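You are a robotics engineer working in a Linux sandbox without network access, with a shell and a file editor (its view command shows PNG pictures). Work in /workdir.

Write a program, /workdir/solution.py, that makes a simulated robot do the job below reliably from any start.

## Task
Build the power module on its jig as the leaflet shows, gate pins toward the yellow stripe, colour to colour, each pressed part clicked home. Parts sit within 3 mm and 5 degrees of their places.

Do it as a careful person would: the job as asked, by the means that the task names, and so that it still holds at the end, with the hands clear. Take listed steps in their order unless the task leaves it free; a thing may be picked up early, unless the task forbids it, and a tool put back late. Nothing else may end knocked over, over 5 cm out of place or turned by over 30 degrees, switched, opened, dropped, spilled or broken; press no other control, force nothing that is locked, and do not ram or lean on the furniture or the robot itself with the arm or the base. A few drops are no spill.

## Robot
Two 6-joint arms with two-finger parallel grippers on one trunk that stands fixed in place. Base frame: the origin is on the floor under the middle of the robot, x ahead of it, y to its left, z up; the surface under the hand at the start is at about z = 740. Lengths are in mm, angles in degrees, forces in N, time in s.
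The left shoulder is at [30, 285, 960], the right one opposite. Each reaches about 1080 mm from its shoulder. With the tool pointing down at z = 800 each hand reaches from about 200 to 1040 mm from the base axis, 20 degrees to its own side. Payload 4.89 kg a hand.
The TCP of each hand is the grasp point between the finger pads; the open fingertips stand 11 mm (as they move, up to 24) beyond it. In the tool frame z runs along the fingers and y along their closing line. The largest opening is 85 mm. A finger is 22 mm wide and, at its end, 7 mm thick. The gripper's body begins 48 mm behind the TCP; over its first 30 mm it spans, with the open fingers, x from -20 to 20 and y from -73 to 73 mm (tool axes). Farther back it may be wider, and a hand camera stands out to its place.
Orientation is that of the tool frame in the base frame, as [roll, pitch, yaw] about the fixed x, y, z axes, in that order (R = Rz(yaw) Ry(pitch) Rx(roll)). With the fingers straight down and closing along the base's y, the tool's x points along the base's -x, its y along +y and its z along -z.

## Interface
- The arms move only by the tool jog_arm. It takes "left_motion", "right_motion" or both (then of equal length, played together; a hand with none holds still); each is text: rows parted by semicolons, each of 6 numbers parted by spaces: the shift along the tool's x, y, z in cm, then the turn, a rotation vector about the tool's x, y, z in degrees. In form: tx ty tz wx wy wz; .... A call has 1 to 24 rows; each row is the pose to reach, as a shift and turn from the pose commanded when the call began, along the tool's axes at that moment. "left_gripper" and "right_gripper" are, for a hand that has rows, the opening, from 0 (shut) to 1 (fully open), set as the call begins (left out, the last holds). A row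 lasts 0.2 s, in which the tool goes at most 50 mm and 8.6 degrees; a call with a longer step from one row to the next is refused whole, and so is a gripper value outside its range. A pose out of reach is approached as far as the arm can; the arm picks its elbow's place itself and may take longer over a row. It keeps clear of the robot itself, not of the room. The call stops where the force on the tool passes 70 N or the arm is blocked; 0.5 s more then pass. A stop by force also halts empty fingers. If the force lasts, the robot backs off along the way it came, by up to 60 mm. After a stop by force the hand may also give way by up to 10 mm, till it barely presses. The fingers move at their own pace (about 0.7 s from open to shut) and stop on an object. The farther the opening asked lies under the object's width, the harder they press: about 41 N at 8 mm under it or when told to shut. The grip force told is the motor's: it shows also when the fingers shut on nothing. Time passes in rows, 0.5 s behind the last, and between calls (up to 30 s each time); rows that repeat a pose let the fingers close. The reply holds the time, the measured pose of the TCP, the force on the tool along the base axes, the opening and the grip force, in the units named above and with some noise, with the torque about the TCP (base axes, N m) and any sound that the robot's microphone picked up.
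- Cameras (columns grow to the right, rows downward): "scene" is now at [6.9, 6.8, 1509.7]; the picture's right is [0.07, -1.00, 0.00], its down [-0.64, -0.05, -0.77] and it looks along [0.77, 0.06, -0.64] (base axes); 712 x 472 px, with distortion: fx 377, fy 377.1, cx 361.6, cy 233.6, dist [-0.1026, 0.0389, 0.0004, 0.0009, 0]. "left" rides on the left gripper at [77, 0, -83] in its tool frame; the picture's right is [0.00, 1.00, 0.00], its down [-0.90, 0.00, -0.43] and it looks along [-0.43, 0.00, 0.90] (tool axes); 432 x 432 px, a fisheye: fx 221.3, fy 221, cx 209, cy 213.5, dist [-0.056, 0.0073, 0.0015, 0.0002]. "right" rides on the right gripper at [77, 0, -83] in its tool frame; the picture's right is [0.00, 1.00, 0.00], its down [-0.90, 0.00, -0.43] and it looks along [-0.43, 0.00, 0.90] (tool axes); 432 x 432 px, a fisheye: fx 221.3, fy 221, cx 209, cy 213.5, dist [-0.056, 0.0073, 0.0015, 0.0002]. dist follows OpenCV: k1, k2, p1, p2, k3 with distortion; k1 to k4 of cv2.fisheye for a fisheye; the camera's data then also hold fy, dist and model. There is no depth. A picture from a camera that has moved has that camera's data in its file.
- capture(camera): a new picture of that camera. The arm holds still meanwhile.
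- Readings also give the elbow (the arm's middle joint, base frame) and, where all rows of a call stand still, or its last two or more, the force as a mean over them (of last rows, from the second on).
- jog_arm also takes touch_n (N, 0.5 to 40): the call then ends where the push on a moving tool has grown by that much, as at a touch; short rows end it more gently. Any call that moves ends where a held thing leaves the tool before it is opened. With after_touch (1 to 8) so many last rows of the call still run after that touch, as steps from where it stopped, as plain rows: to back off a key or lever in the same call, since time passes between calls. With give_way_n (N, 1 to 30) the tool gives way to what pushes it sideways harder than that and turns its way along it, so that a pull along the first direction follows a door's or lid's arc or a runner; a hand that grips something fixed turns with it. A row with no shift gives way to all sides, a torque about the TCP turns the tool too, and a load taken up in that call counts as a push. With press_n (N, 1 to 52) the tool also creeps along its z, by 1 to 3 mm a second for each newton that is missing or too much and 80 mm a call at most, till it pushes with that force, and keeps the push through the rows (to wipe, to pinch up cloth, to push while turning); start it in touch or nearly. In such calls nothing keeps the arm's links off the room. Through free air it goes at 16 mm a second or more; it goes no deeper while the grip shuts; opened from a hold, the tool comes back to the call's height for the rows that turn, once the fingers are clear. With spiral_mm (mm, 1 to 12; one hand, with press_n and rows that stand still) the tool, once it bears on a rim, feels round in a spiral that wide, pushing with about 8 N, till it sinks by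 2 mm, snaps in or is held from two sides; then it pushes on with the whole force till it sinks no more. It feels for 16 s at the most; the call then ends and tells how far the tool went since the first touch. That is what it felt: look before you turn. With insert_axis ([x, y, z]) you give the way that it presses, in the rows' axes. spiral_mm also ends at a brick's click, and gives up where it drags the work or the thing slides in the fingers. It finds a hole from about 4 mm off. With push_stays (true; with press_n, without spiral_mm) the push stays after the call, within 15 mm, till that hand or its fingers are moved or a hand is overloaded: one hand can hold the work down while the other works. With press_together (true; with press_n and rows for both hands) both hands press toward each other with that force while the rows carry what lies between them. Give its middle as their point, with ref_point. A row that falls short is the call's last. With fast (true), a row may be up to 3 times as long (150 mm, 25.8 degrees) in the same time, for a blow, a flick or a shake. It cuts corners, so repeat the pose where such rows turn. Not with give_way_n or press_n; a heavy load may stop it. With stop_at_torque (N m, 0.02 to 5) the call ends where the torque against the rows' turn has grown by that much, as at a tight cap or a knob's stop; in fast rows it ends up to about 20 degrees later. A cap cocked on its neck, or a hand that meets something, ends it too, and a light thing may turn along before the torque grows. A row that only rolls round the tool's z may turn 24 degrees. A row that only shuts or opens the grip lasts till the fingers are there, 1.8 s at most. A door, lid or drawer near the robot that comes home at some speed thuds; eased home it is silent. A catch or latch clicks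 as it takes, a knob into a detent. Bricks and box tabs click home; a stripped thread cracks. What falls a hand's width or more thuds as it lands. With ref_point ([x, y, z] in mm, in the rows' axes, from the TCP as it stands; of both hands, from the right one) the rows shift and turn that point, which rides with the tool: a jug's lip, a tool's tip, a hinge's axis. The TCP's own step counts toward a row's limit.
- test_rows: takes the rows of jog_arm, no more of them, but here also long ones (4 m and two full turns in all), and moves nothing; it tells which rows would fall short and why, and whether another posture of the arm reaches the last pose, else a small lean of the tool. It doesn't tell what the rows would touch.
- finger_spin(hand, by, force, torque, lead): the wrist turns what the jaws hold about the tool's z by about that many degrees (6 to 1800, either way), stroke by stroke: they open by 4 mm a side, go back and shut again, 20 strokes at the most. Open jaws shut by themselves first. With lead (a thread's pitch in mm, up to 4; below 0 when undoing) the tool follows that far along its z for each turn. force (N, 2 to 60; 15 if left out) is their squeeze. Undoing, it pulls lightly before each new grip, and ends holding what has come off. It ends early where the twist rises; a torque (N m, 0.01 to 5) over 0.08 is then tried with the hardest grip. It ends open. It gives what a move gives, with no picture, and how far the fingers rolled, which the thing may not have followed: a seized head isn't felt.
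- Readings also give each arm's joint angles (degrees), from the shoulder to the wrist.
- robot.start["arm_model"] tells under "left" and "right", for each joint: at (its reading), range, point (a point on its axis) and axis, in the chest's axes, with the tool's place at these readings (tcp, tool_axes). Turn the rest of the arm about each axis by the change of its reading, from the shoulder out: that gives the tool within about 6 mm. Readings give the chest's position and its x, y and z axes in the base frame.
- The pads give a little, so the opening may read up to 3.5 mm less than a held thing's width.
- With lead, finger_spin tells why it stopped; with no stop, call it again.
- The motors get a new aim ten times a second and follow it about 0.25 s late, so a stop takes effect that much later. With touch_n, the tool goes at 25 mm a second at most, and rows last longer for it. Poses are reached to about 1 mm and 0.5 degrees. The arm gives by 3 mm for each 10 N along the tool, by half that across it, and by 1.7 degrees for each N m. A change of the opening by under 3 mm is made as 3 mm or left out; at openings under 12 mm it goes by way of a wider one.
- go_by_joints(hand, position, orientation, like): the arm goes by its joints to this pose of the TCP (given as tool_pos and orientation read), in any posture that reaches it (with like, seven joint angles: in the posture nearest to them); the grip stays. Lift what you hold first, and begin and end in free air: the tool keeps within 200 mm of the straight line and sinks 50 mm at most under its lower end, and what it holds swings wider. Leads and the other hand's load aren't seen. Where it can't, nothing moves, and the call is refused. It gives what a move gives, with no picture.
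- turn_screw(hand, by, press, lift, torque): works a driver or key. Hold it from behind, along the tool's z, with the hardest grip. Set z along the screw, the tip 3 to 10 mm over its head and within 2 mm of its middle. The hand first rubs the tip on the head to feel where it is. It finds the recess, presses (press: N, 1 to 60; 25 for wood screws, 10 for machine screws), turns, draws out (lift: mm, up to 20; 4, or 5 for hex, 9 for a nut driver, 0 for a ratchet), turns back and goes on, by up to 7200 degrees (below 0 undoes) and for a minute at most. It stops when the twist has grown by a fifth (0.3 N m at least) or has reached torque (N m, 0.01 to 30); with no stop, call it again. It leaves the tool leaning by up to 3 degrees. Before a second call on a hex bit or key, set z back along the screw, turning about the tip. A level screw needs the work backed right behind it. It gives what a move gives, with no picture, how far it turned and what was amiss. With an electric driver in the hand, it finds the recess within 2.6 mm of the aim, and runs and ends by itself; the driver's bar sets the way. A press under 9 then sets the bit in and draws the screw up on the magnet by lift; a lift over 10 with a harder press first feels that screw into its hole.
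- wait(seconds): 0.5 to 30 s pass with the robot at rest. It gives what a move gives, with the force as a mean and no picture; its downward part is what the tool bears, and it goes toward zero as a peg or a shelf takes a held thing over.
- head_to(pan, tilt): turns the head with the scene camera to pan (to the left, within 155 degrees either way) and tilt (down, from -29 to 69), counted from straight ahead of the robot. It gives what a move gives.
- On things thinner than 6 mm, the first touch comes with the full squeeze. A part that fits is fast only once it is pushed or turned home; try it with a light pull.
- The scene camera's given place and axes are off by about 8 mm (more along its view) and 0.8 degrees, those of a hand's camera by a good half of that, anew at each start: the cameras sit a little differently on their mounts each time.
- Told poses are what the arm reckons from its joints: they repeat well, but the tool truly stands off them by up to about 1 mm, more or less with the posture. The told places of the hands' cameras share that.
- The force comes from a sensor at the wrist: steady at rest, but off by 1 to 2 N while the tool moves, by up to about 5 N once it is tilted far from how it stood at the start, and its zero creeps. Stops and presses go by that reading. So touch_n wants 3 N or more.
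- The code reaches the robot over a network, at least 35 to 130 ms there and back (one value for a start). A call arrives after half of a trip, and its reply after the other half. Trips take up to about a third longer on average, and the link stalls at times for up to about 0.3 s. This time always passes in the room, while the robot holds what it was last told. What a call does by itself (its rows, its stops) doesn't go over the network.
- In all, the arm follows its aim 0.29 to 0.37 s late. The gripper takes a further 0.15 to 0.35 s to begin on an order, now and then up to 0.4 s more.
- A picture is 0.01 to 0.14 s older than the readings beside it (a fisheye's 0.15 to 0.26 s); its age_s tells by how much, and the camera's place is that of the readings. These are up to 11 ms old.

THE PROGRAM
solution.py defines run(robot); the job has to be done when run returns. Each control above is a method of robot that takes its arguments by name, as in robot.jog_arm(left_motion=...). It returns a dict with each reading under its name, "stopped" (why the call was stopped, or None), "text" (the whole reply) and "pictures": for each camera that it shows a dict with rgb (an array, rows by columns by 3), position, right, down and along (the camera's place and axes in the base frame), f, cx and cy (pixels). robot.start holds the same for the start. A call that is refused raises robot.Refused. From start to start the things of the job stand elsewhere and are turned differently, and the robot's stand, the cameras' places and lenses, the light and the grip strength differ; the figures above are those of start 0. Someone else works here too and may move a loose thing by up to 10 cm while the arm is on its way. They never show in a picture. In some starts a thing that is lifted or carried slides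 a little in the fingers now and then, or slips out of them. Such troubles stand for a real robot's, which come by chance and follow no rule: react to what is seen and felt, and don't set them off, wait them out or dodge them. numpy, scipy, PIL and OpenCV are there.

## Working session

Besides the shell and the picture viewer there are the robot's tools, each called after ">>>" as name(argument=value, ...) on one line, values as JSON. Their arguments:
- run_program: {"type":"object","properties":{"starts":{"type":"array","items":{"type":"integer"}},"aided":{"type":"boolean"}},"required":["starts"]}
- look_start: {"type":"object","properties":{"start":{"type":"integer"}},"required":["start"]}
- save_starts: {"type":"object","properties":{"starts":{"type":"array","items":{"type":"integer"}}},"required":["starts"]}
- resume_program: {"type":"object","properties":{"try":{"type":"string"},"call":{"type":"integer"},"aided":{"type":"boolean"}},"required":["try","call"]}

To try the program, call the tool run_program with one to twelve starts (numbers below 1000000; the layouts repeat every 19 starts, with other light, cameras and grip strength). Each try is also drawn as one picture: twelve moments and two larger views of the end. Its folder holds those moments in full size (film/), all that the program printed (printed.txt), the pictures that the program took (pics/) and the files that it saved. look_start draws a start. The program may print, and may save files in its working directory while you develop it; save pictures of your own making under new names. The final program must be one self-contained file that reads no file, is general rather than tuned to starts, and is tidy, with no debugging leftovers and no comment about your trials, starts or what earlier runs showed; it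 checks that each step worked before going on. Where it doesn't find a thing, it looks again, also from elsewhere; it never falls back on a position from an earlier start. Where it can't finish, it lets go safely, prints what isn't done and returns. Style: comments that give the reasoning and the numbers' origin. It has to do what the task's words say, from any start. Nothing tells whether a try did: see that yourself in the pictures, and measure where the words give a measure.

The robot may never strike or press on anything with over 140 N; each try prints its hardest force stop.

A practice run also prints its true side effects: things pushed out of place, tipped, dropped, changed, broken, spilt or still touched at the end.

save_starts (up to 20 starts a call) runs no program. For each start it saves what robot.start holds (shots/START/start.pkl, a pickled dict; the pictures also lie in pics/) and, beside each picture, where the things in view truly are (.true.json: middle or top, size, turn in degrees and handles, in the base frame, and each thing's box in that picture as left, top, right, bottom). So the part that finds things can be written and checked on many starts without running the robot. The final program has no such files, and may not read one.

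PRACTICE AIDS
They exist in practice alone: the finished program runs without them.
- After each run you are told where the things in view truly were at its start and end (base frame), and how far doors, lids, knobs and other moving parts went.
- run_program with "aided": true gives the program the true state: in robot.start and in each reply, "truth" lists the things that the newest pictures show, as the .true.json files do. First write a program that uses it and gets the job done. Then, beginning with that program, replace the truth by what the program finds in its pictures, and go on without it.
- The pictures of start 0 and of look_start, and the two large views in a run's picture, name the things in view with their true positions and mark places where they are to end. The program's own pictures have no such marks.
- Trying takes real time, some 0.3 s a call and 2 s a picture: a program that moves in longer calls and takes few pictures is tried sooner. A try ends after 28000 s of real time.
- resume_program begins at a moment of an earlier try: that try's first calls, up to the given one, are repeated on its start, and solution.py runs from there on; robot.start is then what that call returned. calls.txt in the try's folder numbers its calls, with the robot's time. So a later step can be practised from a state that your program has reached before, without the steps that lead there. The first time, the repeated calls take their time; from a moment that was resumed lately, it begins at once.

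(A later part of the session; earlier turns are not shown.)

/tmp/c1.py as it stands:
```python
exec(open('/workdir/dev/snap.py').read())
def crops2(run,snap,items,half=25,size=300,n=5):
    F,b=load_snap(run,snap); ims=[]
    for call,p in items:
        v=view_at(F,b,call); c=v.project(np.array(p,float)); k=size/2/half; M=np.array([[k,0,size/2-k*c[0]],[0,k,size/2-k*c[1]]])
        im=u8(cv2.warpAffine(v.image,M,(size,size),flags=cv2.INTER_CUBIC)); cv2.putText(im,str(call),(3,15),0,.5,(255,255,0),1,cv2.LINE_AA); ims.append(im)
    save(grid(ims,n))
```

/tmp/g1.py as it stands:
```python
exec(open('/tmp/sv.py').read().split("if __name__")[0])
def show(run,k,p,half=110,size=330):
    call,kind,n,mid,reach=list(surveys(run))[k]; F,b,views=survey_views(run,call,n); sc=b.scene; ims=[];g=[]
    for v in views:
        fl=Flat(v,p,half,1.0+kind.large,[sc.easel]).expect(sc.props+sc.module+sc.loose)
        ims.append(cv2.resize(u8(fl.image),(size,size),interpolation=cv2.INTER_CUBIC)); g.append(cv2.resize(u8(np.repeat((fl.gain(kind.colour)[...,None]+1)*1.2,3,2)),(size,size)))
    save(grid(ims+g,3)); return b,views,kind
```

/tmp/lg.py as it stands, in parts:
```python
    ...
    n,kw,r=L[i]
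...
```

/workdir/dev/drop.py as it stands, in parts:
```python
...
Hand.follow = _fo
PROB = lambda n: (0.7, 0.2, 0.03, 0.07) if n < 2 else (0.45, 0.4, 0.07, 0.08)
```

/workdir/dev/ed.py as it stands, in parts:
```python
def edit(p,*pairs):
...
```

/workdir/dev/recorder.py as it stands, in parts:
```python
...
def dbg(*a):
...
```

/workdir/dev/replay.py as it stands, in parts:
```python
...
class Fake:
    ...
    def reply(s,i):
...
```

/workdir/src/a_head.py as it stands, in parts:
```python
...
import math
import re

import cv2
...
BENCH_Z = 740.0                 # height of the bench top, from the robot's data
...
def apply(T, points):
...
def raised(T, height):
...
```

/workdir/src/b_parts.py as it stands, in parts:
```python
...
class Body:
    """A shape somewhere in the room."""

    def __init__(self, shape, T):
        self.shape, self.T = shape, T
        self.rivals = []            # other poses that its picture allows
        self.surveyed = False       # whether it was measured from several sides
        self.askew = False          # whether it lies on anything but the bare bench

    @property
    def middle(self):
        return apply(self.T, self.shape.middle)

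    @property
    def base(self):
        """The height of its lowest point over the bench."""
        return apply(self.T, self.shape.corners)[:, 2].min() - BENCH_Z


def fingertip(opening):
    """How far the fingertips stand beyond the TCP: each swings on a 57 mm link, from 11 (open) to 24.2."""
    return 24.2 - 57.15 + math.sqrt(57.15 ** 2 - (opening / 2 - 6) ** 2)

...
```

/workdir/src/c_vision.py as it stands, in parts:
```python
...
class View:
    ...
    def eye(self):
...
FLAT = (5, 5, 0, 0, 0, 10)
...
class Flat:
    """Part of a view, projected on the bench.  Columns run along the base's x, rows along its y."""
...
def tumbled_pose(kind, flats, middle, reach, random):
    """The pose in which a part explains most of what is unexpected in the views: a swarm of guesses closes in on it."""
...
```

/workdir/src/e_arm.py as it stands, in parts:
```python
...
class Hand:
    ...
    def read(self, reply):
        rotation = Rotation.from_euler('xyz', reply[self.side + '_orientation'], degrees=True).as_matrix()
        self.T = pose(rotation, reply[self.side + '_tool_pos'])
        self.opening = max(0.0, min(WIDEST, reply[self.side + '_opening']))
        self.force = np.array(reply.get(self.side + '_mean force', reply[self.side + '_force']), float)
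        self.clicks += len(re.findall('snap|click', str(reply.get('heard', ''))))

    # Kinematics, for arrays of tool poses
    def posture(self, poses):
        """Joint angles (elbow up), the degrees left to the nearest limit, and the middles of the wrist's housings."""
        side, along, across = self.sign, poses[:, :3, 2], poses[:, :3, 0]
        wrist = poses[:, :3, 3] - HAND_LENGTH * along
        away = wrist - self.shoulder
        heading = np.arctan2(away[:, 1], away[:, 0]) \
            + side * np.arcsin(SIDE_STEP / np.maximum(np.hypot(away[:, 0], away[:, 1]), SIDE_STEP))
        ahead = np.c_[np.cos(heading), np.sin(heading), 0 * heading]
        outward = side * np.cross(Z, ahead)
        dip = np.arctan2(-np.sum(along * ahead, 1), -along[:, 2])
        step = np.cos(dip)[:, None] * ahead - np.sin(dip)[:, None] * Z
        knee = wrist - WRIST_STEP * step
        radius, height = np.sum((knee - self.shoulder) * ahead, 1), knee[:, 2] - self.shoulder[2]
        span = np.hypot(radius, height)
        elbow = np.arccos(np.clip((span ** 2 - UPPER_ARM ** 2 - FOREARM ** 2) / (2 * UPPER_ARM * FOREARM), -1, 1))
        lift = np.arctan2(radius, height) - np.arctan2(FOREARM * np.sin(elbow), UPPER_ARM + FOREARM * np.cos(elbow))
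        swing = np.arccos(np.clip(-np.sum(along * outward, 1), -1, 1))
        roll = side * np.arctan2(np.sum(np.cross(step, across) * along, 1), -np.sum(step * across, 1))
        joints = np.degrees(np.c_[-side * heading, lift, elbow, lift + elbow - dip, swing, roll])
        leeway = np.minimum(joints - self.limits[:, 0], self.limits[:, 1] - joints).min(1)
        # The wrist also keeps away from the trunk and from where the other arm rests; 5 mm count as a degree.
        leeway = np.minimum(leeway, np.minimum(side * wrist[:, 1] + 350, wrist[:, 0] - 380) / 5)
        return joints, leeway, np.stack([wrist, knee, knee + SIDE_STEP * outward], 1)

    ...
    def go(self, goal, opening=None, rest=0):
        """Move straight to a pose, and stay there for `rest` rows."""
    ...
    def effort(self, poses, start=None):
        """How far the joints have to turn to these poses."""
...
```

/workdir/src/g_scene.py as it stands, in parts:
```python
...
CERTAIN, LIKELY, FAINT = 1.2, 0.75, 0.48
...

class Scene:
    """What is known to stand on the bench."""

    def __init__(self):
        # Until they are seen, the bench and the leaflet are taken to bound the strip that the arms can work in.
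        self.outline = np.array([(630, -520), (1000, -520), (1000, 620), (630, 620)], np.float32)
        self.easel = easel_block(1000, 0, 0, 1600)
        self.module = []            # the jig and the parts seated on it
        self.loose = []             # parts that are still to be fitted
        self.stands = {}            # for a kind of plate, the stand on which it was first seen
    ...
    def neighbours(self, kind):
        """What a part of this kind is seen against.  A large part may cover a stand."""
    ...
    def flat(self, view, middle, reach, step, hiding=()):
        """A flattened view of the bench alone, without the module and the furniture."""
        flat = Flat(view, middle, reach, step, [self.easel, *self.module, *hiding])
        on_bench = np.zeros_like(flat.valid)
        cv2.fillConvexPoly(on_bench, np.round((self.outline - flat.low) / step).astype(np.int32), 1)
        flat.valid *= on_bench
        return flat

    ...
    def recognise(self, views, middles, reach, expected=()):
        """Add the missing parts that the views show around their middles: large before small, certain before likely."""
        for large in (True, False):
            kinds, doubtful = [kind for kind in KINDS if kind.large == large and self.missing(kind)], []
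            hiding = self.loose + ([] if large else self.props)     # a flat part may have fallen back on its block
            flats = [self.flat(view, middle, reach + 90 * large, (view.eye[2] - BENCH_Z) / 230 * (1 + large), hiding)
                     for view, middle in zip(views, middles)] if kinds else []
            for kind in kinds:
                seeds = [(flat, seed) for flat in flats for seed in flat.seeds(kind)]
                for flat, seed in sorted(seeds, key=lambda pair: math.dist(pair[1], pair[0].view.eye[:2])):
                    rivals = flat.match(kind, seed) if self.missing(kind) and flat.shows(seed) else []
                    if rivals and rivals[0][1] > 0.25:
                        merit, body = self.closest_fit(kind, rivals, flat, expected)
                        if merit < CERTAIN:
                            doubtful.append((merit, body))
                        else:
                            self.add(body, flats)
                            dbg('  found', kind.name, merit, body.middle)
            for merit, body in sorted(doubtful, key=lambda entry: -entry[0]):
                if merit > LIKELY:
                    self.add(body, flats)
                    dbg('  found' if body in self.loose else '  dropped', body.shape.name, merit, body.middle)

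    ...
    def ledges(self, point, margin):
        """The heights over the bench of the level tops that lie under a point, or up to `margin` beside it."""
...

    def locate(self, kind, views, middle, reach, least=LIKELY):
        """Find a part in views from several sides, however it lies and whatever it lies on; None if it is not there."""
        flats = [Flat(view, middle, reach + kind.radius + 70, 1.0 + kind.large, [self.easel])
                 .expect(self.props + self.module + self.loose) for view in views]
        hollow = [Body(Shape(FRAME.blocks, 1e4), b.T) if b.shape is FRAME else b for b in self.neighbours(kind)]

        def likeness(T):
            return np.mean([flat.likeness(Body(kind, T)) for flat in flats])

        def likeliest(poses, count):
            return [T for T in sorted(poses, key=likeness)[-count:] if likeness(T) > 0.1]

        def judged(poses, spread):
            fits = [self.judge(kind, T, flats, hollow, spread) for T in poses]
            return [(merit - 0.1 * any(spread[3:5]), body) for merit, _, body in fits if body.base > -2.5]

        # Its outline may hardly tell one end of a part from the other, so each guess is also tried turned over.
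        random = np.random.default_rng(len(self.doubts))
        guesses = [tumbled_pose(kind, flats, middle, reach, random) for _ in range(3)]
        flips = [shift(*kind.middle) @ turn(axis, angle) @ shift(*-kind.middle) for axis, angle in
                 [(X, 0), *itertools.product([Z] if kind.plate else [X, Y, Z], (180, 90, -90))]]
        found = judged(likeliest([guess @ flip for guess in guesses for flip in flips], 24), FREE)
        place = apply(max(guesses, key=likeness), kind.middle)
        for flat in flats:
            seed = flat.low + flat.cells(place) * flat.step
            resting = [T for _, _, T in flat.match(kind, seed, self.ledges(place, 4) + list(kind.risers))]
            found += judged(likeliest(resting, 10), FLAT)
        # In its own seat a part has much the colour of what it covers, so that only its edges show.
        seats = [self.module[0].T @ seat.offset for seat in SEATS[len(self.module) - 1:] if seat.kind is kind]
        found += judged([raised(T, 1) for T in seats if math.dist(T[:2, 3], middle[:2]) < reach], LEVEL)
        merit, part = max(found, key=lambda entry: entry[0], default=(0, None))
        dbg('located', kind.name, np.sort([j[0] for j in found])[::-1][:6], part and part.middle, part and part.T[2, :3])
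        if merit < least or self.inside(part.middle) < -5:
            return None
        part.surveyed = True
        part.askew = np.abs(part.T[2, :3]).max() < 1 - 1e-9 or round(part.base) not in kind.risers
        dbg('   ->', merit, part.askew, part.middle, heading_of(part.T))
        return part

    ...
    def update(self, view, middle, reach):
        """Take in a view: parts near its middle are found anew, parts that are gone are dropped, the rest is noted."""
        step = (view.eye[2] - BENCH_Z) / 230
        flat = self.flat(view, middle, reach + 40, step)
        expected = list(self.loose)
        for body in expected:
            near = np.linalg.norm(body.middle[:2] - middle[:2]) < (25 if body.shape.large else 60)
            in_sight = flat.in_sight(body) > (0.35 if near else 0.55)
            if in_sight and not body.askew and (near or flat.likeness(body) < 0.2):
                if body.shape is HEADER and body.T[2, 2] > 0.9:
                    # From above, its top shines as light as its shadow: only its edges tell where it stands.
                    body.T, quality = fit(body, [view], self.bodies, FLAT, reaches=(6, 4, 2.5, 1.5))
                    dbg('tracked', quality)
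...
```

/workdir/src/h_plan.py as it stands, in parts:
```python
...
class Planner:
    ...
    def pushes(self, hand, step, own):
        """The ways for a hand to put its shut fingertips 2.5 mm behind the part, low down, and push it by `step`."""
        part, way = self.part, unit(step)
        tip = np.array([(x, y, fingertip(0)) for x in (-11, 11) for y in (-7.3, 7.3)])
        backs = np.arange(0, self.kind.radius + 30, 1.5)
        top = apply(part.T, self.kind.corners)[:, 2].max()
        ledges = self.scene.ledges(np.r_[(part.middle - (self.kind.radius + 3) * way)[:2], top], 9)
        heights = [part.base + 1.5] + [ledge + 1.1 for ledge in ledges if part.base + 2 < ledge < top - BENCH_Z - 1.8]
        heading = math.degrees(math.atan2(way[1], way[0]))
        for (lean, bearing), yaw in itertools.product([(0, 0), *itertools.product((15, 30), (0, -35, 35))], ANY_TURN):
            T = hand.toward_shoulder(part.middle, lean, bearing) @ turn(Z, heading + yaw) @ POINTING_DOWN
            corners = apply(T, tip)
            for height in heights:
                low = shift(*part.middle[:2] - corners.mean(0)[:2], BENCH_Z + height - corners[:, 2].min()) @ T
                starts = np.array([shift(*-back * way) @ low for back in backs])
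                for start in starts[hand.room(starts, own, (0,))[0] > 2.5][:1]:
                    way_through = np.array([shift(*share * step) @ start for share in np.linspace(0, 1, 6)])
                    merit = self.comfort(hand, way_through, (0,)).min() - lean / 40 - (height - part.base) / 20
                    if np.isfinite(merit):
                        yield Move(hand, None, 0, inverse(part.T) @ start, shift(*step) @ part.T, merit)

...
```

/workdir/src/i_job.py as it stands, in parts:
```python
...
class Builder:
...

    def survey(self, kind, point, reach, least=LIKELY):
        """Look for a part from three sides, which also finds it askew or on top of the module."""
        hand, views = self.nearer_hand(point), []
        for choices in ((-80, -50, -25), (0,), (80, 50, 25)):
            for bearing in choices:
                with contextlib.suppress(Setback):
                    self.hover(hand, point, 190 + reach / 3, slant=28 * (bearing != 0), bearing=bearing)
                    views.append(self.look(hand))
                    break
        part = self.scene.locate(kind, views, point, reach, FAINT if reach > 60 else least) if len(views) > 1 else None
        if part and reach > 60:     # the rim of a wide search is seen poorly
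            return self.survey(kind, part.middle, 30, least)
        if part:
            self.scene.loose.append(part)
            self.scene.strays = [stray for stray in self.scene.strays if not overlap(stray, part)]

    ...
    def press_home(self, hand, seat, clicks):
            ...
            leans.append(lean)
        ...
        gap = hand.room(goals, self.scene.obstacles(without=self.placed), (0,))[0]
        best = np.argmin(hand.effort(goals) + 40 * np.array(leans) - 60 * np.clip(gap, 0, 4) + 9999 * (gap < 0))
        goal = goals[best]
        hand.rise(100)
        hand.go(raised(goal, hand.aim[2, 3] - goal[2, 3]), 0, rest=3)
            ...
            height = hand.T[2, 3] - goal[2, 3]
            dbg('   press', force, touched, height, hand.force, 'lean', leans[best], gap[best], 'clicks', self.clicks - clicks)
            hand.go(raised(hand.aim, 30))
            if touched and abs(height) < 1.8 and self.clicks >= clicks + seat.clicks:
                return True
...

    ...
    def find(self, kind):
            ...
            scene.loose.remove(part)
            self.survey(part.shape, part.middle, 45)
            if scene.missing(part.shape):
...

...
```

```bash
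cd /workdir; grep -A6 "w 26.0" runs/0{16,17,18,24,25}*/dbg.txt | grep -e "at grasp" -e opening -e "set down" | cut -c1-90; python3 - <<'P'
exec(open('dev/ed.py').read())
edit('src/g_scene.py',
('''        """A flattened view of the bench alone, without the module and the furniture."""
        flat = Flat(view, middle, reach, step, [self.easel, *self.module, *hiding])
''','''        """A flattened view of the bench alone, without the leaflet and the floor."""
        flat = Flat(view, middle, reach, step, [self.easel, *hiding])
'''),
("""            hiding = self.loose + ([] if large else self.props)     # a flat part may have fallen back on its block
            flats = [self.flat(view, middle, reach + 90 * large, (view.eye[2] - BENCH_Z) / 230 * (1 + large), hiding)
                     for view, middle in zip(views, middles)] if kinds else []
""","""            flats = [self.flat(view, middle, reach + 90 * large, view.grain * (1 + large), self.neighbours(kinds[0]))
                     for view, middle in zip(views, middles) if kinds]
"""),
("""        flats = [Flat(view, middle, reach + kind.radius + 70, 1.0 + kind.large, [self.easel])
""","""        flats = [self.flat(view, middle, reach + kind.radius + 70, 1.0 + kind.large)
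"""),
("""        step = (view.eye[2] - BENCH_Z) / 230
        flat = self.flat(view, middle, reach + 40, step)
""","""        step = view.grain
        flat = self.flat(view, middle, reach + 40, step, self.module)
"""),
("""        place = apply(max(guesses, key=likeness), kind.middle)
""","""        place, level = apply(max(guesses, key=likeness), kind.middle), []
"""),
("""            found += judged(likeliest(resting, 10), FLAT)
""","""            level += judged(likeliest(resting, 10), FLAT)
"""),
("""        merit, part = max(found, key=lambda entry: entry[0], default=(0, None))
        dbg('located', kind.name, np.sort([j[0] for j in found])""","""        merit, part = max(found + level, key=lambda entry: entry[0], default=(0, None))
        dbg('located', kind.name, np.sort([j[0] for j in found + level])"""),
("""        part.surveyed = True
""","""        part = max((entry for entry in level if alike(entry[1], part)), key=lambda entry: entry[0], default=(0, part))[1]
        part.surveyed = True
"""),
("""class Scene:
""",'''def alike(a, b):
    """Whether two poses of a part differ by no more than a fit in all freedoms may err, which is 2.5 mm."""
    return math.dist(a.middle, b.middle) < 2.5 and abs(a.base - b.base) < 2.5 and abs(a.top - b.top) < 2.5 \\
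        and a.T[:3, 2] @ b.T[:3, 2] > 0.98


class Scene:
'''))
edit('src/b_parts.py',
("""        return apply(self.T, self.shape.corners)[:, 2].min() - BENCH_Z
""","""        return apply(self.T, self.shape.corners)[:, 2].min() - BENCH_Z

    @property
    def top(self):
        return apply(self.T, self.shape.corners)[:, 2].max() - BENCH_Z
"""))
edit('src/h_plan.py',
(("        top = apply(part.T, self.kind.corners)[:, 2].max()","        heading = "),
"""        ledges = self.scene.ledges(np.r_[(part.middle - (self.kind.radius + 3) * way)[:2], BENCH_Z + part.top], 9)
        heights = [part.base + 1.5] + [ledge + 1.1 for ledge in ledges if part.base + 2 < ledge < part.top - 1.8]
"""))
edit('src/c_vision.py',
("""    @property
    def hand(self):
""",'''    @property
    def grain(self):
        """The millimetres that a pixel covers on the bench right below, at a focal length of some 230 pixels."""
        return (self.eye[2] - BENCH_Z) / 230

    @property
    def hand(self):
'''))
edit('src/e_arm.py',
("""        self.clicks += len(re.findall('snap|click', str(reply.get('heard', ''))))
""","""        heard = str(reply.get('heard'))
        self.clicks += heard.count('snap') + heard.count('click') - heard.count('pop')      # a part pops as it comes out
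"""))
edit('src/a_head.py',("import re\n",""))
edit('src/i_job.py',
("""        best = np.argmin(hand.effort(goals) + 40 * np.array(leans) - 60 * np.clip(gap, 0, 4) + 9999 * (gap < 0))
        goal = goals[best]
""","""        # Under load the fingertips creep away from the shoulder: they press on the near side, to creep onto the part.
        reach = np.linalg.norm(goals[:, :3, 3] - hand.shoulder, axis=1)
        cost = hand.effort(goals) + 40 * np.array(leans) + 10 * reach - 60 * np.clip(gap, 0, 4) + 9999 * (gap < 0)
        goal = goals[cost.argmin()]
"""),
("'lean', leans[best], gap[best],","'lean', leans[cost.argmin()], gap[cost.argmin()],"),
("""            hand.go(raised(hand.aim, 30))
""","""            hand.go(raised(hand.aim, 40))       # the press has left the commanded pose up to 27 mm too deep
"""))
P
cat /tmp/sv.py; python3 /tmp/sv.py 025_start27 024_start24 024_start34 025_start35 2>&1 | grep -v located | cut -c1-150
```

```text
runs/016_start22/dbg.txt-[466 911s] at grasp False [-0.07 -0.02 -0.29] [ 0.07 -0.1   0.24]
runs/016_start22/dbg.txt-[472 922s] set down True 0.0 [-0.1  0.   0.1]
runs/016_start22/dbg.txt-[521 1021s] at grasp False [ 0.6  -0.32 -0.04] [-0.12 -0.1   0.06
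runs/016_start22/dbg.txt-[528 1036s] set down True 0.2 [0.4 0.2 2.2]
runs/017_start13/dbg.txt-[487 918s] at grasp False [ 0.12 -0.19 -0.17] [-0.07  0.   -0.11]
runs/017_start13/dbg.txt-[494 934s] set down True -0.0 [0.2 0.7 1.1]
runs/017_start17/dbg.txt-[467 933s] at grasp False [-0.1   0.04  0.23] [0.11 0.   0.02]
runs/017_start17/dbg.txt-[473 944s] set down True 0.2 [-0.5  0.5  1.5]
runs/017_start5/dbg.txt-[454 882s] at grasp False [ 0.08  0.12 -0.01] [-0.15  0.1   0.2 ]
runs/017_start5/dbg.txt-[460 894s] set down True 0.1 [0.8 0.3 1.3]
runs/018_start13/dbg.txt-[558 1138s] at grasp False [ 0.04 -0.71  0.02] [ 0.03 -0.3  -0.12
runs/018_start13/dbg.txt-[565 1154s] set down True -0.5 [-0.1  0.4  1.2]
runs/018_start3/dbg.txt-[557 1101s] at grasp False [ 0.4   0.16 -0.72] [0.01 0.1  0.05]
runs/018_start3/dbg.txt-[622 1236s] at grasp False [-0.03 -0.19 -0.52] [ 0.22  0.3  -0.06]
runs/018_start3/dbg.txt-[628 1250s] set down True 0.0 [-0.1 -1.2  1.2]
runs/024_start24/dbg.txt-[463 856s] at grasp False [0.25 0.25 0.25] [ 0.07 -0.1   0.27]
runs/024_start24/dbg.txt-[469 867s] set down True 0.1 [0.3 0.4 2.2]
runs/024_start36/dbg.txt-[468 964s] at grasp False [ 0.63  0.94 -0.08] [ 0.15 -0.1  -0.13]
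runs/024_start36/dbg.txt-[474 976s] set down True 0.1 [1.3 1.4 0.2]
runs/025_start23/dbg.txt-[461 891s] at grasp [-0.3  -0.04  0.37] [-0.1   0.1  -0.07]
runs/025_start23/dbg.txt-[467 902s] set down 0.1 [ 1.1 -0.1  1. ]
runs/025_start32/dbg.txt-[477 932s] at grasp [-0.16 -0.36 -0.26] [-0.01  0.1  -0.02]
runs/025_start32/dbg.txt-[483 946s] set down -0.3 [ 1.7 -0.5  0.9]
runs/025_start41/dbg.txt-[409 780s] at grasp [0.15 0.87 0.17] [ 0.03  0.1  -0.27]
runs/025_start41/dbg.txt-[415 791s] set down 0.1 [-0.1  0.7  0.4]
runs/025_start41/dbg.txt-[515 984s] at grasp [-0.08  0.35 -0.54] [-0.15  0.   -0.13]
runs/025_start41/dbg.txt-[516 986s] opening 20.1 26.0
exec(open('/workdir/dev/snap.py').read())
def surveys(run):
    for l in open('/workdir/runs/%s/dbg.txt'%run):
        m=re.match(r'\[(\d+) \d+s\] survey (\d+) (\d+) \[(.*)\] (\d+)',l)
        if m: yield int(m[1]),KINDS[int(m[2])],int(m[3]),np.array(m[4].split(),float),int(m[5])
def survey_views(run,call,n):
    F,b=load_snap(run,'L%d'%call); caps=[i for i,l in enumerate(F.log[:call+1]) if l[0]=='capture'][-n:]
    return F,b,[view_at(F,b,i) for i in caps]
if __name__=='__main__':
  for run in sys.argv[1:]:
    run,_,only=run.partition(':')
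    for call,kind,n,mid,reach in surveys(run):
        if only and str(call) not in only.split(','): continue
        F,b,views=survey_views(run,call,n); t=time.time(); out=[]
        globals()['dbg']=lambda *a: out.append(a)
        p=b.scene.locate(kind,views,mid,reach)
        print(run[4:],call,out[0][2][:4],p and (descr(p),p.askew),'%.0fs'%(time.time()-t),flush=True)
Traceback (most recent call last):
  File "/tmp/sv.py", line 12, in <module>
    for call,kind,n,mid,reach in surveys(run):
                                 ~~~~~~~^^^^^
  File "/tmp/sv.py", line 4, in surveys
    m=re.match(r'\[(\d+) \d+s\] survey (\d+) (\d+) \[(.*)\] (\d+)',l)
      ^^
NameError: name 're' is not defined. Did you forget to import 're'?
```

```bash
cd /workdir; sed -i '1s/import glob,/import re,glob,/' dev/lib.py; cp /tmp/sv.py /tmp/lg.py /tmp/pl.py /tmp/g1.py /tmp/c1.py dev/; python3 /tmp/sv.py 025_start27 024_start24 024_start34 025_start35 024_start23:290,296 2>&1 | cut -c1-170
```

```text
start27 232 [1.28 1.28 1.27 1.22] ('bushing [784.85 -46.42 749.05] yaw 30.0 up [ 0.  0. -1.]', False) 10s
start27 245 [1.28 1.28 1.27 1.27] ('bushing [735.79 -46.67 749.05] yaw -5.0 up [ 0.  0. -1.]', False) 10s
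start27 258 [1.38 1.38 1.37 1.37] ('bushing [714.46 -32.86 749.05] yaw 0.0 up [ 0.  0. -1.]', False) 9s
start24 116 [1.28 1.28 1.28 1.28] ('bushing [920.14  87.58 746.9 ] yaw -49.4 up [0. 1. 0.]', False) 10s
start34 86 [1.21 1.21 1.21 1.21] ('baseplate [846.67   7.99 774.15] yaw 55.0 up [0.1  0.17 0.98]', np.True_) 7s
start34 92 [0.75 0.75 0.75 0.75] None 8s
start34 104 [1.23 1.23 1.23 1.23] ('baseplate [846.57   8.67 773.67] yaw 55.0 up [0.1  0.17 0.98]', np.True_) 7s
start34 110 [1.22 1.22 1.22 1.22] ('baseplate [846.54   8.06 773.74] yaw 55.1 up [0.1  0.18 0.98]', np.True_) 8s
start34 204 [1.4 1.4 1.4 1.4] ('bushing [720.48  17.92 749.05] yaw 15.0 up [ 0.  0. -1.]', False) 11s
start34 390 [1.26 1.26 1.26 1.26] ('substrate [893.86  52.29 758.5 ] yaw 0.4 up [0. 0. 1.]', False) 10s
start34 396 [1.26 1.26 1.26 1.26] ('substrate [894.26  51.95 758.5 ] yaw 0.2 up [0. 0. 1.]', False) 10s
start35 613 [1.12 1.12 1.12 1.12] ('lid [ 941.55 -128.27  755.  ] yaw -95.1 up [0. 0. 1.]', False) 12s
start23 290 [1.24 1.24 1.24 1.24] ('bushing [873.58 118.34 746.9 ] yaw 85.7 up [0. 1. 0.]', False) 9s
start23 296 [1.23 1.23 1.23 1.23] ('bushing [873.7  118.79 746.9 ] yaw 80.3 up [0. 1. 0.]', False) 10s
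```

```bash
cd /workdir; python3 - <<'P'
exec(open('dev/ed.py').read())
edit('src/g_scene.py',
("def locate(self, kind, views, middle, reach, least=LIKELY):","def locate(self, kind, views, middle, reach, least=LIKELY, hunches=()):"),
("guesses = [tumbled_pose(kind, flats, middle, reach, random) for _ in range(3)]","guesses = [tumbled_pose(kind, flats, middle, reach, random) for _ in range(3)] + list(hunches)"))
edit('src/i_job.py',
("def survey(self, kind, point, reach, least=LIKELY):","def survey(self, kind, point, reach, least=LIKELY, hunches=()):"),
(("        part = self.scene.locate(kind, views, point, reach, FAINT","        if part:\n            self.scene.loose.append"),
"""        wide = reach > 60           # the rim of a wide search is seen poorly, so what it finds gets a second look
        part = len(views) > 1 and self.scene.locate(kind, views, point, reach, FAINT if wide else least, hunches)
        if part and wide:
            return self.survey(kind, part.middle, 30, least, [part.T])
"""),
("self.survey(part.shape, part.middle, 45)","self.survey(part.shape, part.middle, 45, hunches=[part.T])"))
edit('dev/drop.py',("PROB = lambda n: (0.7, 0.2, 0.03, 0.07) if n < 2 else (0.45, 0.4, 0.07, 0.08)","PROB = lambda n: (0.6, 0.15, 0.05, 0.2) if n < 2 else (0, 0.5, 0.1, 0.4) if n == 18 else (0.3, 0.4, 0.1, 0.2) if n > 13 else (0.7, 0.18, 0.04, 0.08)"))
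P
dev/build.sh dev/m2.py dev/drop.py; rm -rf runs/024*/pics
```

```text
2146 solution.py
```

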